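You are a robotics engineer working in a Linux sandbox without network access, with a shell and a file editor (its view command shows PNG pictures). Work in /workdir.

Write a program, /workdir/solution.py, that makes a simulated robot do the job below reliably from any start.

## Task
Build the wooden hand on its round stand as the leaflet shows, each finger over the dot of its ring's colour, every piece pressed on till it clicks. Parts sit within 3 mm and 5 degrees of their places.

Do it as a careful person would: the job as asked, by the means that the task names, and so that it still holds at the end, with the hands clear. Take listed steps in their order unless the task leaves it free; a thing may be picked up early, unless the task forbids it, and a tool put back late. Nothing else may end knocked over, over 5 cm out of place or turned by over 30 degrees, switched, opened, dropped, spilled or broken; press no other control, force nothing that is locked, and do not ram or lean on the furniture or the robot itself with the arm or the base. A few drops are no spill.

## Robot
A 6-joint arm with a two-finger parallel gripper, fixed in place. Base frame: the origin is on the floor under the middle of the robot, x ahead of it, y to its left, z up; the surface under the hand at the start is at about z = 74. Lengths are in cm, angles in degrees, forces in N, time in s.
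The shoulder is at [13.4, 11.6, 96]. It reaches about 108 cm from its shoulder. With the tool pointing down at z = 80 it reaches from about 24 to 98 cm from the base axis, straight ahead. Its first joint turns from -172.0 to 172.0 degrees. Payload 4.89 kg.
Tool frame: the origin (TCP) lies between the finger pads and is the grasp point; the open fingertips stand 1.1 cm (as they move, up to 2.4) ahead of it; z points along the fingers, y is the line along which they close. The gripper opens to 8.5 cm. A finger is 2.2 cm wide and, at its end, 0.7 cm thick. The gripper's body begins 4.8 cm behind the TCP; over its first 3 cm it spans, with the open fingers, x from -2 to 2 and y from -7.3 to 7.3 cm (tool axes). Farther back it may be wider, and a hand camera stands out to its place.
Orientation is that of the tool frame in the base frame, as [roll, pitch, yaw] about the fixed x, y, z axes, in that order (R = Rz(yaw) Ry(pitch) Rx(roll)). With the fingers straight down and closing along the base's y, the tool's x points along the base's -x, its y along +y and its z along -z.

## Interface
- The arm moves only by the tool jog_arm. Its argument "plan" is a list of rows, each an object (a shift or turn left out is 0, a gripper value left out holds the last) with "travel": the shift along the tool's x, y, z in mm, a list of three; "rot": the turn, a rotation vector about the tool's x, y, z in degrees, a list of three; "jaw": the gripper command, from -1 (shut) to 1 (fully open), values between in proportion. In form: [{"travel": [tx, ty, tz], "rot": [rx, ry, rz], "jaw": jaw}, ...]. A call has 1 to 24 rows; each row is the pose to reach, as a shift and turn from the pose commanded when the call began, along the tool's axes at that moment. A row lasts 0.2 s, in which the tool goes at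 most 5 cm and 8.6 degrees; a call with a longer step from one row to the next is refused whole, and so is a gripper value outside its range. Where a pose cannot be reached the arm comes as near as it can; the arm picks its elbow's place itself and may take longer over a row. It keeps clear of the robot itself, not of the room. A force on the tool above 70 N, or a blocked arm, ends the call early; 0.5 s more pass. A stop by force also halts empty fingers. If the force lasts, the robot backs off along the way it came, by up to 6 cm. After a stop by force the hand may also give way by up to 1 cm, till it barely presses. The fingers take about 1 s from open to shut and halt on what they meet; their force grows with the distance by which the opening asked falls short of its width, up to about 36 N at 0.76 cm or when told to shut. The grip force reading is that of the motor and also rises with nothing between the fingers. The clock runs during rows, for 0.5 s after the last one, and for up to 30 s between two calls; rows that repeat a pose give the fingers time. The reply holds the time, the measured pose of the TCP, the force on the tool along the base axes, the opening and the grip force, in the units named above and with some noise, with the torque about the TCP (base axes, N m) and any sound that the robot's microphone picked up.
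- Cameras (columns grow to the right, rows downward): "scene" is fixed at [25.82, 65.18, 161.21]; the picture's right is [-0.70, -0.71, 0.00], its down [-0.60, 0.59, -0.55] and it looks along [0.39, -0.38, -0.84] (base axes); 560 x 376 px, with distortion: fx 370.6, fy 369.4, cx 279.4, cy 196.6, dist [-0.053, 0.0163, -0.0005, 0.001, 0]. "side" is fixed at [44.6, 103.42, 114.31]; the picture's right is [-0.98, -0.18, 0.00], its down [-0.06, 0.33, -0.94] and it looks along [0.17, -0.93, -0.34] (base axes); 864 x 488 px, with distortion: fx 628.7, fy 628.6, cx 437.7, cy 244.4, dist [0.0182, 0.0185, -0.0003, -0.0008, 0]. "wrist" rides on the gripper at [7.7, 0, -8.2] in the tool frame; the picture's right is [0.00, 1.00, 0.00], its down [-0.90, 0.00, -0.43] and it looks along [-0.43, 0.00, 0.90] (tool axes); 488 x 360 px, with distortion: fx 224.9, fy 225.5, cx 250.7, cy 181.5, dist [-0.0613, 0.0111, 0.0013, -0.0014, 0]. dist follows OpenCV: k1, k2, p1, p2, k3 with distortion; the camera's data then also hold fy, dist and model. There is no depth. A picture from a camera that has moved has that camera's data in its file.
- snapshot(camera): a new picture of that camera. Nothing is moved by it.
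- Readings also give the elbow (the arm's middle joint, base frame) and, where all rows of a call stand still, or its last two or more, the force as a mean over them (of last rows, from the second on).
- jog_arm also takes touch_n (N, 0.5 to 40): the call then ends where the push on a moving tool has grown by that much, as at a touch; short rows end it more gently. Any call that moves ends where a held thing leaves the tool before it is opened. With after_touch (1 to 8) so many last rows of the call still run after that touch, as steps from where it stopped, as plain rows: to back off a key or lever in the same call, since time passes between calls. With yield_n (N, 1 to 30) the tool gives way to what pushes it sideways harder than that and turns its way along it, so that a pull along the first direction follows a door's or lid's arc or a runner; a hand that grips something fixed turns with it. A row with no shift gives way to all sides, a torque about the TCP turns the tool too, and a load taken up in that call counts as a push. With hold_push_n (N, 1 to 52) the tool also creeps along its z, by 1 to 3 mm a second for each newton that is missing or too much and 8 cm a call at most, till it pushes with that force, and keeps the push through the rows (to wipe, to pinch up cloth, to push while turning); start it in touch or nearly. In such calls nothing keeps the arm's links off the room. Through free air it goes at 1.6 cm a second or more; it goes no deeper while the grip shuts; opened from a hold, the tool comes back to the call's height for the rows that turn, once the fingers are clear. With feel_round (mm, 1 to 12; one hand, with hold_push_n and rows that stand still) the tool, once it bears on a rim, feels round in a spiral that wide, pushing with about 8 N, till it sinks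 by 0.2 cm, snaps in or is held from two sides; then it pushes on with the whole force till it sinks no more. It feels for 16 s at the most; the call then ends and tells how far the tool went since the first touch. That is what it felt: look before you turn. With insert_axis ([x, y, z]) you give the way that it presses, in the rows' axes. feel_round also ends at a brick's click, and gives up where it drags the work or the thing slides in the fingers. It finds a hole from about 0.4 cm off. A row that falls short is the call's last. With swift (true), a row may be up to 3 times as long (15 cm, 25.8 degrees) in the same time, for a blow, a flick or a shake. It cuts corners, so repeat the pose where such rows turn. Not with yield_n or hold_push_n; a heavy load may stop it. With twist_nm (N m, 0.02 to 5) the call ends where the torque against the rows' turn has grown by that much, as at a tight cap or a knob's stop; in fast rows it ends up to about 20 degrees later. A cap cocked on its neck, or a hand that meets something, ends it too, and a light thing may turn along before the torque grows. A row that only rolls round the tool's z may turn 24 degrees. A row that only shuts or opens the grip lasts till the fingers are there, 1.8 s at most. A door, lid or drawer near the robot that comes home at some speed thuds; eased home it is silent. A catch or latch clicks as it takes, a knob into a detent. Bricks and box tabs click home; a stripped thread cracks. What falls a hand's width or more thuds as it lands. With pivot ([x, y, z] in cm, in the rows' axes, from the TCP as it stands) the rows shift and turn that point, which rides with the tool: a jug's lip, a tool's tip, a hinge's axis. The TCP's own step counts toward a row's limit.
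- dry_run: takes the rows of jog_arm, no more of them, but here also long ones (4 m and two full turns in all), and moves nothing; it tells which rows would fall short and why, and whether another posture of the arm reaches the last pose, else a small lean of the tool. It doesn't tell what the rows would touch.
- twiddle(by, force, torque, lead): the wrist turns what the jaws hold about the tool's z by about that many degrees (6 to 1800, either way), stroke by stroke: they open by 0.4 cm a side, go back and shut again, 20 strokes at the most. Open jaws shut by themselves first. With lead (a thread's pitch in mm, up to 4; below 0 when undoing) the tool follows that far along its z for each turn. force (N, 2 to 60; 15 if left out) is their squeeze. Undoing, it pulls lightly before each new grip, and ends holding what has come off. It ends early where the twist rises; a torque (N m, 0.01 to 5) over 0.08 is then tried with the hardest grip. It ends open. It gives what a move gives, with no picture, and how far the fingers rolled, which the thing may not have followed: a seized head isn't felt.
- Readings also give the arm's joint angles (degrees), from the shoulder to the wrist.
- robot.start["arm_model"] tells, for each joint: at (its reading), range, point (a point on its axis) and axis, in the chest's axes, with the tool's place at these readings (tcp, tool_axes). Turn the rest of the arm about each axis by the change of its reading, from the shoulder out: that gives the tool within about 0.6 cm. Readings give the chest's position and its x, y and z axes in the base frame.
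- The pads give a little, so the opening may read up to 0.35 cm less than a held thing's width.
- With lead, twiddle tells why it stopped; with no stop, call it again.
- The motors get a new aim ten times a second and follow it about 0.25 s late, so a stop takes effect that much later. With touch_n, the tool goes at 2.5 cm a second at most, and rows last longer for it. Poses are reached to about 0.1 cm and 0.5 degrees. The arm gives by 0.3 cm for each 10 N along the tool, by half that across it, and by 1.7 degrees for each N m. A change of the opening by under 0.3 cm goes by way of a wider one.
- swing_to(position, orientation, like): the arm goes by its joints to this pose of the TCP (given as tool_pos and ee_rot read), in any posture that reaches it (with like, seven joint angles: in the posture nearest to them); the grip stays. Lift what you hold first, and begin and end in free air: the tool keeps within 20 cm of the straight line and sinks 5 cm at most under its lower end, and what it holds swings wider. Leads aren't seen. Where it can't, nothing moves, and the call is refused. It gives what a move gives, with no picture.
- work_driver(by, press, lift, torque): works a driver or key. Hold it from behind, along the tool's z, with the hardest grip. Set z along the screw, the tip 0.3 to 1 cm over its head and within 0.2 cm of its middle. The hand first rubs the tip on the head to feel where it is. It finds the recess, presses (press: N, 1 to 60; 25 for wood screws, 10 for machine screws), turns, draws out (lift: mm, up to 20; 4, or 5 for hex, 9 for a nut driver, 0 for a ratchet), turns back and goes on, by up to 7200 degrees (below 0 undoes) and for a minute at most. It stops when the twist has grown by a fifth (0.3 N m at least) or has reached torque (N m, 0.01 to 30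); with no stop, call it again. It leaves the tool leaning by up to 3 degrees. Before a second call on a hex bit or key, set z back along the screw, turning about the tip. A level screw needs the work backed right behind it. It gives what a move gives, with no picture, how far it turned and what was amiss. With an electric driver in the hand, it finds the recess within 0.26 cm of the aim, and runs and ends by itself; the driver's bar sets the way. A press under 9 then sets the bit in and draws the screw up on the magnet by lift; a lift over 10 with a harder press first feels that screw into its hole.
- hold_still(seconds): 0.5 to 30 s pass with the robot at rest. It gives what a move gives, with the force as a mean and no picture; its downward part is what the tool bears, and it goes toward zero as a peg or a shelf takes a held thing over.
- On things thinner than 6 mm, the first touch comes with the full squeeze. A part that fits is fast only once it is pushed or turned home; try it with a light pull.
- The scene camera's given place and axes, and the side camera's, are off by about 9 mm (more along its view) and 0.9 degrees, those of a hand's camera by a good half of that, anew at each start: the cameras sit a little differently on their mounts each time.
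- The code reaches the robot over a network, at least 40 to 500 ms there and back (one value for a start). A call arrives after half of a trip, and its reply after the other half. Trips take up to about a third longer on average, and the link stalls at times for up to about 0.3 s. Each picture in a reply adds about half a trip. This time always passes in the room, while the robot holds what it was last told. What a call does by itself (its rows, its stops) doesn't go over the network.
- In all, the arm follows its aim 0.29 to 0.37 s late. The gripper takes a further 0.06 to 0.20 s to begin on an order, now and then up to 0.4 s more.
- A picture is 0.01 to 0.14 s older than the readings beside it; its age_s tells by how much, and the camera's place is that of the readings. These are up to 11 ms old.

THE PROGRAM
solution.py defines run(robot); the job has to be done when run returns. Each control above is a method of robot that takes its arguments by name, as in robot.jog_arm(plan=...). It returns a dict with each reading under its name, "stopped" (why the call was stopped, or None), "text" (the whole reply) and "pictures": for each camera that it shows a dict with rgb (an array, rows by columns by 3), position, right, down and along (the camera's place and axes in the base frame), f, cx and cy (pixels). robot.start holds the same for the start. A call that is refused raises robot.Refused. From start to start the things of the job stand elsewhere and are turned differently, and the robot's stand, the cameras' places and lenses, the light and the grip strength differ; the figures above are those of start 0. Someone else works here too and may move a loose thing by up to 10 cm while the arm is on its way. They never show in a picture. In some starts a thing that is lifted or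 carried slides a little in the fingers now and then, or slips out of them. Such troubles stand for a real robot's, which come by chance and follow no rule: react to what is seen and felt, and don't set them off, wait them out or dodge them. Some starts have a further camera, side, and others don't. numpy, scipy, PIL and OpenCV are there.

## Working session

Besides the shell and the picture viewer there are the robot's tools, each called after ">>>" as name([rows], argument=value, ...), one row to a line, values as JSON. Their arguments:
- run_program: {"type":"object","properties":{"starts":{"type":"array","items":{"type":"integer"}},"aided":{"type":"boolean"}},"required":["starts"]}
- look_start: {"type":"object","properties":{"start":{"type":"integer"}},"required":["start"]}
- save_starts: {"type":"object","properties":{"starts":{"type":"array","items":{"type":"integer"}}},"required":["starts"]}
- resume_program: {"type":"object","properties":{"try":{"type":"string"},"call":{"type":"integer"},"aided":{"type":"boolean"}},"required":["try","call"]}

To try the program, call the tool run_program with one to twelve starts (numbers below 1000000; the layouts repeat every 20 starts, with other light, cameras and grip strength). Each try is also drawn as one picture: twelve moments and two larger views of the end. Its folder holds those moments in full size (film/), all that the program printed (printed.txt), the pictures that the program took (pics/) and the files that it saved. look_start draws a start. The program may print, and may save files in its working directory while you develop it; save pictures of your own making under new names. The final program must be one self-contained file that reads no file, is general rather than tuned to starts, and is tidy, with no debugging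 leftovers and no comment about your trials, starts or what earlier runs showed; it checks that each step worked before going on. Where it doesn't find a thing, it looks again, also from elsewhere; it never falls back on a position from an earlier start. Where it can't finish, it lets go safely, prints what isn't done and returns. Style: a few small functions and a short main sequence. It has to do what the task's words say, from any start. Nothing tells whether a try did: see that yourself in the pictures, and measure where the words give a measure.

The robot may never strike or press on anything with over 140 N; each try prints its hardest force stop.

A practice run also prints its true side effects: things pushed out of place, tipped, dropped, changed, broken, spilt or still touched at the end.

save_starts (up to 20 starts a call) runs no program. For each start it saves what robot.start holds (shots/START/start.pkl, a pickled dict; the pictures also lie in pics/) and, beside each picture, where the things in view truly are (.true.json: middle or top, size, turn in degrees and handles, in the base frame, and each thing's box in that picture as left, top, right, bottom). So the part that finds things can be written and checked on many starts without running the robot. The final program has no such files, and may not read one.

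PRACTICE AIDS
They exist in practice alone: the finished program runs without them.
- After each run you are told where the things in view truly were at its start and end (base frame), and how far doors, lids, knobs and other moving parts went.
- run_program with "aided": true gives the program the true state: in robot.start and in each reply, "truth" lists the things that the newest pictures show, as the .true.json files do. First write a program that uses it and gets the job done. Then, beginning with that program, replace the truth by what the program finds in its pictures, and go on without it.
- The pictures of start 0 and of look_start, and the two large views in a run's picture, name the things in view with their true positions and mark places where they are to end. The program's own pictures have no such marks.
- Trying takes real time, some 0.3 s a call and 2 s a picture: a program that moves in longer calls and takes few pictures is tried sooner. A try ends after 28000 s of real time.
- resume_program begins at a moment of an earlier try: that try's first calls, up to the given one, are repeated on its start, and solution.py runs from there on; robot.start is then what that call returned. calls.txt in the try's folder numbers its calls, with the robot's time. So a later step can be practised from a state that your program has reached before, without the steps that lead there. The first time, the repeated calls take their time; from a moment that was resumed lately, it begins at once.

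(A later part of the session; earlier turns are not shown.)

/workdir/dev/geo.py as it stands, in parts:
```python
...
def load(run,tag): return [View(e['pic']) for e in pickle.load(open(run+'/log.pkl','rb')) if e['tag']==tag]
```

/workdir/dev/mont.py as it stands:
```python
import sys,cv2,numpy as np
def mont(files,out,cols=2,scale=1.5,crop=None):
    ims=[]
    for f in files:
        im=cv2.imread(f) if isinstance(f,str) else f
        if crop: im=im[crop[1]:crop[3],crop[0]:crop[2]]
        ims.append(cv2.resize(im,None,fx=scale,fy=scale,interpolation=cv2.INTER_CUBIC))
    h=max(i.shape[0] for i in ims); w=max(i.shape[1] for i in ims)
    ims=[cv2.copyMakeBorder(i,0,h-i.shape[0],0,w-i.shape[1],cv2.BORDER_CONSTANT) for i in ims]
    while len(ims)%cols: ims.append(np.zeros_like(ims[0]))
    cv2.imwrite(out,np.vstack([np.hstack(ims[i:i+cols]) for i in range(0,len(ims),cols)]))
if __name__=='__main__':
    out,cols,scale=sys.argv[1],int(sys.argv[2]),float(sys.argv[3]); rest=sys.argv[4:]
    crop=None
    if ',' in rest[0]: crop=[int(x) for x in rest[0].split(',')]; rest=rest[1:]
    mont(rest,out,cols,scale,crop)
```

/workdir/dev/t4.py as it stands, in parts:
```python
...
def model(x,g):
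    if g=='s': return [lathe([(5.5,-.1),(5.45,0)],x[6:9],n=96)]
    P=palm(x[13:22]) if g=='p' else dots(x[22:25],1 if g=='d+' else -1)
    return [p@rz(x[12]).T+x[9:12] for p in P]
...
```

View /workdir/v/a.png

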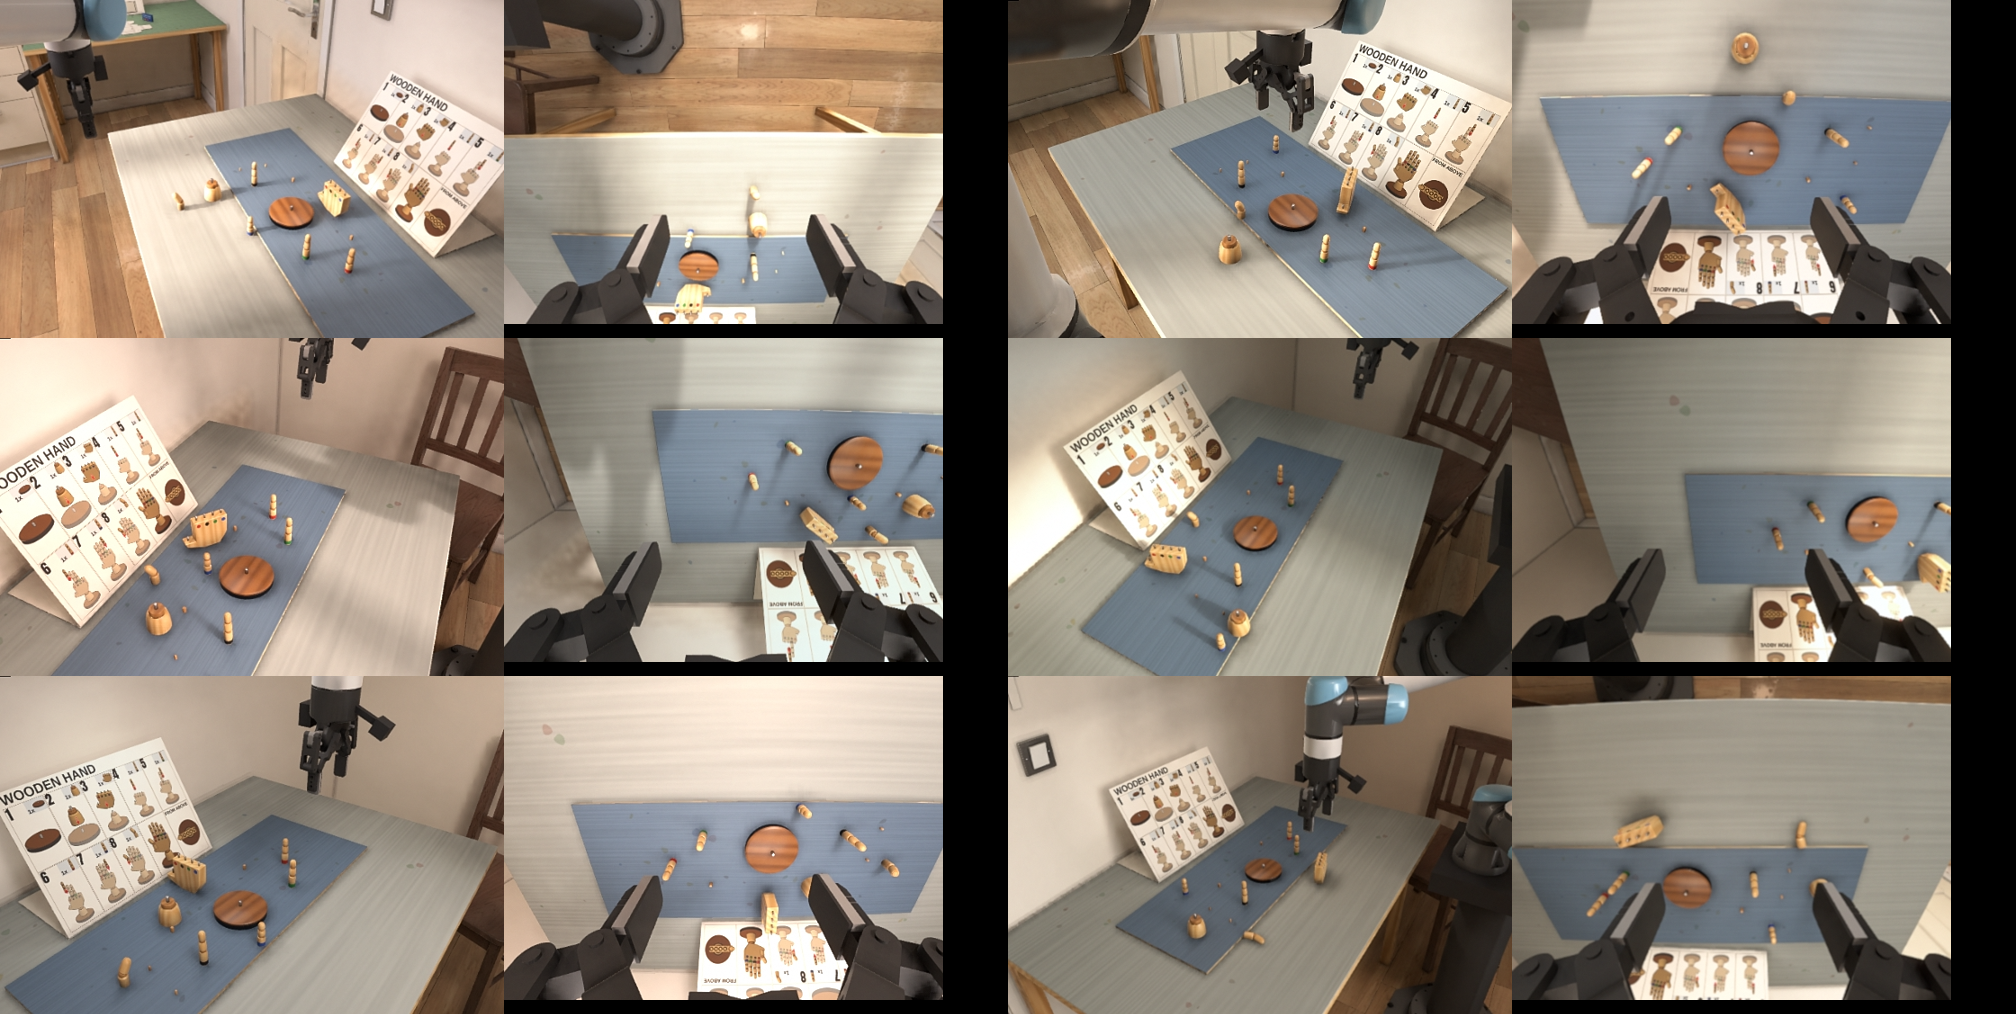

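```bash
mkdir -p /workdir/src && cd /workdir && cat > src/a_geo.py <<'EOF'
"""Build the wooden hand on its round stand.

Lengths are in cm and angles in degrees. A pose is a 4x4 matrix in the base frame.
A part's own frame sits at the mouth of its hole, z up, with the thumb's side at -x.
"""
from dataclasses import dataclass, field
from functools import lru_cache
from itertools import product

import cv2
import numpy as np
from numpy.linalg import inv, norm
from scipy import ndimage
from scipy.spatial import ConvexHull, cKDTree
from scipy.spatial.transform import Rotation


class Trouble(Exception):
    """A step did not work; the message says what was seen or felt."""


# ---------------------------------------------------------------- geometry

def frame(at=(0, 0, 0), roll=0, pitch=0, yaw=0):
    pose = np.eye(4)
    pose[:3, :3] = Rotation.from_euler("xyz", [roll, pitch, yaw], degrees=True).as_matrix()
    pose[:3, 3] = at
    return pose


def apply(pose, points):
    return np.asarray(points) @ pose[:3, :3].T + pose[:3, 3]


def nudged(pose, step):
    """The pose shifted by step[:3] and turned about its origin by step[3:] (radians)."""
    out = pose.copy()
    out[:3, :3] = cv2.Rodrigues(np.array(step[3:], float))[0] @ pose[:3, :3]
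    out[:3, 3] += step[:3]
    return out


def step_between(a, b):
    return np.r_[b[:3, 3] - a[:3, 3], Rotation.from_matrix(b[:3, :3] @ a[:3, :3].T).as_rotvec()]


def raised(pose, height):
    return nudged(pose, [0, 0, height, 0, 0, 0])


def heading(vector):
    return np.degrees(np.arctan2(vector[1], vector[0]))


def angle(a, b):
    return np.degrees(np.arctan2(norm(np.cross(a, b)), np.dot(a, b)))


def lathe(*profile, x=0.0, sides=24):
    turn = np.arange(sides) * 2 * np.pi / sides
    return np.vstack([np.c_[x + r * np.cos(turn), r * np.sin(turn), np.full(sides, z)] for r, z in profile])


def box(xs, ys, zs):
    return np.array(list(product(xs, ys, zs)), float)


def slab(half, *outline):
    return np.array([(x, y, z) for x, z in outline for y in (-half, half)], float)


def skin(pieces, spacing):
    """Points all over the surface of some convex pieces."""
    points = list(pieces)
    for piece in pieces:
        ticks = [np.linspace(a, b, int((b - a) / spacing) + 2) for a, b in zip(piece.min(0), piece.max(0))]
        grid, faces = box(*ticks), ConvexHull(piece).equations
        depth = (grid @ faces[:, :3].T + faces[:, 3]).max(1)
        points.append(grid[(depth < 1e-6) & (depth > -0.8 * spacing)])
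    return np.vstack(points)


EOF
cat > src/c_arm.py <<'EOF'
# ---------------------------------------------------------------- the arm

OPEN = 8.5


def pad_tip(gap):
    """How far the fingertips stand ahead of the TCP at this opening."""
    return np.sqrt(5.7 ** 2 - (gap / 2 - 0.62) ** 2) - 3.3


def gripper_fingers(gap):
    tip, y = pad_tip(gap), gap / 2
    pad = np.vstack([box((-1.1, 1.1), (y, y + 0.75), (tip, tip - 3.8)), box((-0.8, 0.8), [y + 1.5], [tip - 3.8])])
    link = np.vstack([box((-1.95, 1.95), (y + 0.2, y + 3), [tip - 3.8]), box((-1.95, 1.95), (y / 2, y + 3), [-5])])
    return [pad, pad * [1, -1, 1], link, link * [1, -1, 1]]


GRIPPER_BODY = [box((-2.4, 2.4), (-7.6, 7.6), (-10, -4.7)), box((-5.8, 7), (-4.2, 4.2), (-13.5, -7.4)),
                box((5.8, 11), (-2.3, 2.3), (-12.5, -7.1)), lathe((4.4, -20), (4.4, -10))]


@lru_cache
def gripper_points(gap):
    return np.vstack([skin(gripper_fingers(gap), 0.4), skin(GRIPPER_BODY, 1.0)])


class Arm:
    """Kinematics, moves and the readings that come back from them."""

    def __init__(self, robot):
        self.robot, model = robot, robot.start["arm_model"]
        chest = frame(robot.start["chest position"])
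        chest[:3, :3] = np.transpose(robot.start["chest axes"])
        self.joints = [k for k, (low, high) in enumerate(model["range"]) if high > low]
        self.limits = np.array(model["range"])[self.joints]
        self.points = apply(chest, model["point"])[self.joints]
        self.axes = np.array(model["axis"])[self.joints] @ chest[:3, :3].T
        self.heard = ""
        self.read(robot.start)
        self.home, self.home_pose, self.aim = self.angles, self.pose, self.pose

    def read(self, reply):
        self.pose = frame(reply["tool_pos"], *reply["ee_rot"])
        self.angles = np.array(reply["joint angles"])[self.joints]
        self.gap, self.force = reply["finger_gap"], np.array(reply["wrist_force"])
        self.heard += " ".join(line for line in reply["text"].splitlines() if "heard" in line)

    def forward(self, angles):
        """The tool's pose, and a point and the axis of each joint."""
        moved, points, axes = np.eye(4), [], []
        for point, axis, turn in zip(self.points, self.axes, np.radians(angles - self.home)):
            points.append(apply(moved, point))
            axes.append(moved[:3, :3] @ axis)
            joint = nudged(np.eye(4), np.r_[0, 0, 0, axis * turn])
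            joint[:3, 3] = point - joint[:3, :3] @ point
            moved = moved @ joint
        return moved @ self.home_pose, np.array(points), np.array(axes)

    def solve(self, pose):
        """Joint angles for a pose in the arm's usual posture, or None if it is out of reach."""
        angles, weight = self.home.copy(), np.array([1, 1, 1, 25, 25, 25])
        swing = heading(pose[:3, 3] - self.points[0]) - heading(self.home_pose[:3, 3] - self.points[0])
        angles[0] += swing
        angles[5] += swing - heading(pose[:3, 1]) + heading(self.home_pose[:3, 1])
        for _ in range(20):
            now, points, axes = self.forward(angles)
            error = step_between(now, pose) * weight
            if norm(error) < 0.02:
                angles[5] = (angles[5] + 180) % 360 - 180
                room = np.minimum(angles - self.limits[:, 0], self.limits[:, 1] - angles)
                return angles if (room > [4, 4, 16, 4, 4, 4]).all() and 20 < abs(angles[4]) < 160 else None
            jacobian = np.c_[np.cross(axes, now[:3, 3] - points), axes] * weight
            turn = np.degrees(np.linalg.solve(jacobian @ jacobian.T + np.eye(6), jacobian @ error))
            angles += turn / max(1, abs(turn).max() / 25)
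        return None

    def underside(self, angles):
        """Points under the forearm and the wrist's housings."""
        tool, points, _ = self.forward(angles)
        knots = [*points[2:5], apply(tool, [0, 0, -24])]
        spine = np.vstack([np.linspace(a, b, int(norm(b - a) / 2) + 2) for a, b in zip(knots, knots[1:])])
        ball = lathe((2, -6.3), (4.2, -5), (6.3, -2), sides=10)
        return (spine[:, None] + ball).reshape(-1, 3)

    def jog(self, rows, **options):
        reply = self.robot.jog_arm(plan=rows, **options)
        self.read(reply)
        if reply["stopped"] or "hold_push_n" in options:
            self.aim = self.pose
        return reply["stopped"]

    def follow(self, poses, stride=4.0, **options):
        """Go through the poses in straight lines; returns why the arm stopped early, or None."""
        path = [self.aim]
        for pose in poses:
            start, step = path[-1], step_between(path[-1], pose)
            count = int(max(norm(step[:3]) / stride, np.degrees(norm(step[3:])) / 8)) + 1
            path += [nudged(start, step * k / count) for k in range(1, count + 1)]
        for first in range(1, len(path), 21):
            steps = [step_between(np.eye(4), inv(path[first - 1]) @ pose) for pose in path[first:first + 21]]
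            rows = [{"travel": (s[:3] * 10).tolist(), "rot": np.degrees(s[3:]).tolist()} for s in steps]
            stopped = self.jog(rows + rows[-1:] * 3, **options)
            if stopped:
                return stopped
        miss = step_between(path[-1], self.pose)
        self.aim = nudged(path[-1], miss * 0.25) if norm(miss[:3]) < 0.5 else self.pose
        return None

    def grip(self, gap):
        self.jog([{"jaw": float(np.clip(2 * gap / OPEN - 1, -1, 1))}])


EOF
cat > dev/tail_gather.py <<'EOF'
import pickle
def viewpoint(mount,target, azimuth, distance, slant, high=0):
    camera = frame(target, pitch=180 - slant, yaw=azimuth) @ frame((0, 0, -distance))
    tool = frame(pitch=180 - (slant + high - angle(mount[:3, 2], [0, 0, 1])), yaw=azimuth)
    tool[:3, 3] = camera[:3, 3] - tool[:3, :3] @ mount[:3, 3]
    return tool
def run(robot):
    arm=Arm(robot); log=[]; truth={t['name']:t for t in robot.start['truth']}
    pic=robot.start['pictures']['wrist']; cam=frame(pic['position']); cam[:3,:3]=np.c_[pic['right'],pic['down'],pic['along']]
    mount=inv(arm.pose)@cam
    for c in ('scene','wrist'): log.append(dict(tag='start',cam=c,pic=robot.start['pictures'][c],pose=arm.pose,gap=arm.gap))
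    for n,o in (('black',(3.5,-15)),('green',(3.5,14)),('red',(-3,21))):
        if n+'-ringed finger' in truth: S=np.r_[np.array(truth[n+'-ringed finger']['centre'][:2])+o,76.5]
    def clear(pose):
        q=arm.solve(pose)
        if q is None: return -1
        P=np.vstack([apply(pose,gripper_points(OPEN)),arm.underside(q)])
        return (P[:,2]-np.maximum(83.5,74+np.clip((P[:,0]-S[0]-20.5)*1.373,0,28))).min()
    def go(pose):
        q1=arm.solve(pose); q0=arm.angles; n=int(max(abs(q1-q0).max()/8,3))
        path=[]
        for t in np.linspace(0,1,n+1)[1:]:
            T=arm.forward(q0+t*(q1-q0))[0]; T[:3,3]=arm.pose[:3,3]*(1-t)+t*pose[:3,3]
            c=clear(T)
            path.append(raised(T,max(0,1-c)) if c!=-1 else T)
        st=arm.follow(path[:-1]+[pose])
        e=step_between(pose,arm.pose)
        if st or norm(e[:3])>0.3 or abs(arm.angles-q1).max()>2: print('move',st,e.round(2),arm.angles,q1.round(1))
    def snap(tag):
        r=robot.snapshot(camera='wrist')
        for t in r['truth']:
            if t['name'] in truth and norm(np.array(t['centre'])-truth[t['name']]['centre'])>0.3: print('MOVED',truth[t['name']],t)
            truth[t['name']]=t
        log.append(dict(tag=tag,cam='wrist',pic=r['pictures']['wrist'],pose=arm.pose,gap=arm.gap))
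    def around(tag,target,dists,slant,high=0,spread=90):
        opts=[]; base=heading(target)
        for az in range(-spread,spread+1,15):
            for d in dists:
                p=viewpoint(mount,target,base+az,d,slant,high)
                if clear(p)>1: opts.append(p); break
        if not opts: print('no view',tag); return
        ch=[opts[0],opts[len(opts)//2],opts[-1]]
        if abs(arm.solve(ch[0])[5]-arm.angles[5])>abs(arm.solve(ch[2])[5]-arm.angles[5]): ch=ch[::-1]
        for p in ch: go(p); snap(tag)
    p=viewpoint(mount,S+[0,0,-2],0,52,10,8)
    if clear(p)<0: print('overhead blocked'); p=viewpoint(mount,S+[-8,0,-2],0,48,15,8)
    go(p); snap('over')
    for dy in (-16,16): around('survey',S+[-2,dy,-1],(34,38),33,10)
    around('stand',S,(19,22),30,0,120)
    for sl,az in ((5,-40),(5,50),(52,0)):
        for d in (22,25,29):
            p=viewpoint(mount,S,heading(S)+az,d,sl)
            if clear(p)>1: go(p); snap('stand'); break
    for name in sorted(truth,key=lambda n:truth[n]['centre'][1]):
        if 'green' in name or 'stand' in name or 'leaflet' in name: continue
        around(name,np.array(truth[name]['centre']),(18,21,25),38,0,75)
    print(len(log),'pics',list(truth))
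    pickle.dump(dict(log=log,truth=truth,S=S,start={k:v for k,v in robot.start.items() if k!='pictures'}),open('log.pkl','wb'))
EOF
cat src/a_geo.py src/c_arm.py dev/tail_gather.py > solution.py
cat > dev/t_ik.py <<'EOF'
import sys,pickle,time; sys.path.insert(0,'/workdir')
from solution import *
class R: pass
r=R(); r.start=pickle.load(open('shots/0/start.pkl','rb')); a=Arm(r)
t=time.time()
for x in (24,30,60,90,95,96,97,98,99):
    q=a.solve(frame((x,0,80),pitch=180)); print(x,None if q is None else q.round(1))
for y in (-170,-90,90,160,180): print(y,a.solve(frame((70,30,80),pitch=150,yaw=y)))
print(time.time()-t, len(gripper_points(8.5)))
EOF
python3 dev/t_ik.py
```

```text
24 None
30 None
60 [-14.4  24.5 116.5 141.   90.  -14.5]
90 [ -9.2  58.6  52.2 110.9  90.   -9.3]
95 [ -8.7  68.4  32.7 101.   90.   -8.8]
96 [-8.6 71.  27.2 98.3 90.  -8.7]
97 [-8.5 74.4 20.3 94.7 90.  -8.6]
98 None
99 None
-170 None
-90 [ 23.28638145  49.35459547  72.20265379 108.70587918 117.34165096
 116.32474996]
90 [  4.00736728  40.30943858  94.96535856 137.58749877  60.08047166
 -85.47278663]
160 [   9.28217119   52.93372822   61.43628156   87.64015726   75.84924398
 -154.1961336 ]
180 [  12.11326123   56.15715715   54.47171398   81.18540671   83.98225616
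 -169.5692115 ]
0.07228803634643555 2906
```

```bash
cd /workdir && python3 - <<'EOF'
s=open('src/c_arm.py').read()
s=s.replace("""                room = np.minimum(angles - self.limits[:, 0], self.limits[:, 1] - angles)
                return angles if (room > [4, 4, 16, 4, 4, 4]).all() and 20 < abs(angles[4]) < 160 else None
""","""                within = (angles > self.limits[:, 0] + 4).all() and (angles < self.limits[:, 1] - 4).all()
                return angles if within and angles[2] > 18 and 20 < abs(angles[4]) < 160 else None
""")
open('src/c_arm.py','w').write(s)
EOF
cat src/a_geo.py src/c_arm.py dev/tail_gather.py > solution.py; python3 dev/t_ik.py | head -3
```

```text
24 None
30 None
60 [-14.4  24.5 116.5 141.   90.  -14.5]
```

>>> run_program(starts=[15,19,4,0], aided=true)

```text
start 15: the program ran to its end; ended at 178 s after 71 calls; force stops 0; side effects: none; picture: runs/010_start15/film.png
truly, at the start (base frame, cm): wooden wrist middle [54.8, 52.1, 76.9], turned 178.0 degrees; wooden palm middle [80.5, 34.6, 78.9], turned -86.0 degrees; black-ringed finger middle [66.5, 51.5, 78.5], turned -90.0 degrees; green-ringed finger middle [66.5, 22.5, 78.2], turned -90.0 degrees; red-ringed finger middle [73.0, 15.5, 78.1], turned -90.0 degrees; blue-ringed finger middle [58.5, 35.1, 76.6], turned 41.0 degrees; wooden thumb middle [45.2, 50.7, 76.6], turned -9.0 degrees
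truly, at the end (base frame, cm): wooden wrist middle [54.8, 52.1, 76.9], turned 178.0 degrees; wooden palm middle [80.5, 34.6, 78.9], turned -86.0 degrees; black-ringed finger middle [66.5, 51.5, 78.5], turned -90.0 degrees; green-ringed finger middle [66.5, 22.5, 78.2], turned -90.0 degrees; red-ringed finger middle [73.0, 15.5, 78.1], turned -90.0 degrees; blue-ringed finger middle [58.5, 35.1, 76.6], turned 41.0 degrees; wooden thumb middle [45.2, 50.7, 76.6], turned -9.0 degrees; round hand stand middle [70.0, 36.5, 76.3], turned -90.0 degrees; wooden hand drawing board middle [75.0, 36.5, 74.9], turned -90.0 degrees
move None [-0.25  0.17  0.01 -0.   -0.   -0.  ] [  19.8   48.1   44.5   87.2   73.4 -108.4] [  19.6   48.5   44.    86.8   73.4 -108.8]
36 pics ['wooden wrist', 'wooden palm', 'black-ringed finger', 'green-ringed finger', 'red-ringed finger', 'blue-ringed finger', 'wooden thumb', 'round hand stand', 'wooden hand drawing board', 'wooden hand leaflet']

start 19: the program ran to its end; ended at 146 s after 71 calls; force stops 0; side effects: none; picture: runs/010_start19/film.png
truly, at the start (base frame, cm): wooden wrist middle [37.5, 30.0, 76.9], turned 78.0 degrees; wooden palm middle [66.8, 27.0, 78.9], turned 34.0 degrees; black-ringed finger middle [51.5, 46.5, 78.5], turned -90.0 degrees; green-ringed finger middle [51.5, 17.5, 78.2], turned -90.0 degrees; red-ringed finger middle [58.0, 10.5, 78.1], turned -90.0 degrees; blue-ringed finger middle [66.9, 53.1, 77.4], turned -9.0 degrees; wooden thumb middle [45.0, 37.5, 77.4], turned 26.0 degrees; round hand stand middle [55.0, 31.5, 76.3], turned -90.0 degrees; wooden hand drawing board middle [60.0, 31.5, 74.9], turned -90.0 degrees; wooden hand leaflet middle [86.5, 30.5, 87.3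], turned -90.0 degrees
truly, at the end (base frame, cm): wooden wrist middle [37.5, 30.0, 76.9], turned 78.0 degrees; wooden palm middle [66.8, 27.0, 78.9], turned 34.0 degrees; black-ringed finger middle [51.5, 46.5, 78.5], turned -90.0 degrees; green-ringed finger middle [51.5, 17.5, 78.2], turned -90.0 degrees; red-ringed finger middle [58.0, 10.5, 78.1], turned -90.0 degrees; blue-ringed finger middle [66.9, 53.1, 77.4], turned -9.0 degrees; wooden thumb middle [45.0, 37.5, 77.4], turned 26.0 degrees; wooden hand drawing board middle [60.0, 31.5, 74.9], turned -90.0 degrees; round hand stand middle [55.0, 31.5, 76.3], turned -90.0 degrees; wooden hand leaflet middle [86.5, 30.5, 87.3], turned -90.0 degrees
36 pics ['wooden wrist', 'wooden palm', 'black-ringed finger', 'green-ringed finger', 'red-ringed finger', 'blue-ringed finger', 'wooden thumb', 'round hand stand', 'wooden hand drawing board', 'wooden hand leaflet']

start 4: the program ran to its end; ended at 163 s after 71 calls; force stops 0; side effects: none; picture: runs/010_start4/film.png
truly, at the start (base frame, cm): wooden wrist middle [60.4, 62.1, 77.7], turned 121.0 degrees; wooden palm middle [44.9, 24.0, 78.1], turned 107.0 degrees; black-ringed finger middle [56.5, 46.5, 78.5], turned -90.0 degrees; green-ringed finger middle [56.5, 17.5, 78.2], turned -90.0 degrees; red-ringed finger middle [63.0, 10.5, 78.1], turned -90.0 degrees; blue-ringed finger middle [73.0, 51.7, 77.4], turned 146.0 degrees; wooden thumb middle [47.0, 56.2, 74.8], turned -71.0 degrees; round hand stand middle [60.0, 31.5, 76.3], turned -90.0 degrees; wooden hand drawing board middle [65.0, 31.5, 74.9], turned -90.0 degrees
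truly, at the end (base frame, cm): wooden wrist middle [60.4, 62.1, 77.7], turned 121.0 degrees; wooden palm middle [44.9, 24.0, 78.1], turned 107.0 degrees; black-ringed finger middle [56.5, 46.5, 78.5], turned -90.0 degrees; green-ringed finger middle [56.5, 17.5, 78.2], turned -90.0 degrees; red-ringed finger middle [63.0, 10.5, 78.1], turned -90.0 degrees; blue-ringed finger middle [73.0, 51.7, 77.4], turned 146.0 degrees; wooden thumb middle [47.0, 56.2, 74.8], turned -71.0 degrees; round hand stand middle [60.0, 31.5, 76.3], turned -90.0 degrees; wooden hand drawing board middle [65.0, 31.5, 74.9], turned -90.0 degrees; wooden hand leaflet middle [92.5, 29.8, 87.3], turned -92.0 degrees
36 pics ['wooden wrist', 'wooden palm', 'black-ringed finger', 'green-ringed finger', 'red-ringed finger', 'blue-ringed finger', 'wooden thumb', 'round hand stand', 'wooden hand drawing board', 'wooden hand leaflet']

start 0: the program ran to its end; ended at 144 s after 71 calls; force stops 0; side effects: none; picture: runs/010_start0/film.png
truly, at the start (base frame, cm): wooden wrist middle [53.4, 51.7, 77.4], turned 52.0 degrees; wooden palm middle [76.3, 20.6, 78.9], turned 84.0 degrees; black-ringed finger middle [61.5, 46.5, 78.5], turned -90.0 degrees; green-ringed finger middle [61.5, 17.5, 78.2], turned -90.0 degrees; red-ringed finger middle [68.0, 10.5, 78.1], turned -90.0 degrees; blue-ringed finger middle [62.5, 55.7, 77.4], turned -41.0 degrees; wooden thumb middle [81.0, 30.9, 77.4], turned -96.0 degrees
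truly, at the end (base frame, cm): wooden wrist middle [49.2, 49.2, 76.9], turned 50.0 degrees; wooden palm middle [76.3, 20.6, 78.9], turned 84.0 degrees; black-ringed finger middle [61.5, 46.5, 78.5], turned -90.0 degrees; green-ringed finger middle [61.5, 17.5, 78.2], turned -90.0 degrees; red-ringed finger middle [68.0, 10.5, 78.1], turned -90.0 degrees; blue-ringed finger middle [62.5, 55.7, 77.4], turned -41.0 degrees; wooden thumb middle [81.0, 30.9, 77.4], turned -96.0 degrees; round hand stand middle [65.0, 31.5, 76.3], turned -90.0 degrees; wooden hand drawing board middle [70.0, 31.5, 74.9], turned -90.0 degrees; wooden hand leaflet middle [97.0, 31.5, 87.3], turned -90.0 degrees
MOVED {'name': 'wooden wrist', 'centre': [53.4, 51.7, 77.4], 'size': [4.5, 4.5, 5.9], 'yaw': 52.0, 'tilt': 15, 'foot_top_z': [73.7, 81.1]} {'name': 'wooden wrist', 'centre': [49.2, 49.2, 76.9], 'size': [4.5, 4.5, 5.9], 'yaw': 50.0, 'tilt': 0, 'foot_top_z': [74.0, 79.9]}
36 pics ['wooden wrist', 'wooden palm', 'black-ringed finger', 'green-ringed finger', 'red-ringed finger', 'blue-ringed finger', 'wooden thumb', 'round hand stand', 'wooden hand drawing board', 'wooden hand leaflet']
```

```bash
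cd /workdir; ls runs/010_start15/pics | head; cat runs/010_start15/pics/*wrist.json | head -c 600; python3 dev/mont.py v/a.png 5 0.8 $(ls runs/010_start15/pics/*wrist.png | head -20); python3 dev/mont.py v/b.png 5 0.8 $(ls runs/010_start15/pics/*wrist.png | tail -15)
```

```text
000_scene.json
000_scene.png
000_side.json
000_side.png
000_wrist.json
000_wrist.png
002_wrist.json
002_wrist.png
006_wrist.json
006_wrist.png
{"position": [21.33, 45.93, 113.39], "right": [-0.0011, 1.0, -0.0002], "down": [0.9028, 0.0011, 0.43], "along": [0.43, 0.0003, -0.9028], "f": 224.9, "cx": 250.7, "cy": 181.5, "fy": 225.5, "dist": [-0.0613, 0.0111, 0.0013, -0.0014, 0], "model": "radial", "age_s": 0.051}{"position": [60.9, 36.27, 125.69], "right": [-0.005, 1.0, 0.0021], "down": [0.9496, 0.0041, 0.3135], "along": [0.3135, 0.0036, -0.9496], "f": 224.9, "cx": 250.7, "cy": 181.5, "fy": 225.5, "dist": [-0.0613, 0.0111, 0.0013, -0.0014, 0], "model": "radial", "age_s": 0.035}{"position": [62.74, 38.38, 104.02], "right": [0.9577, 0.2878
```

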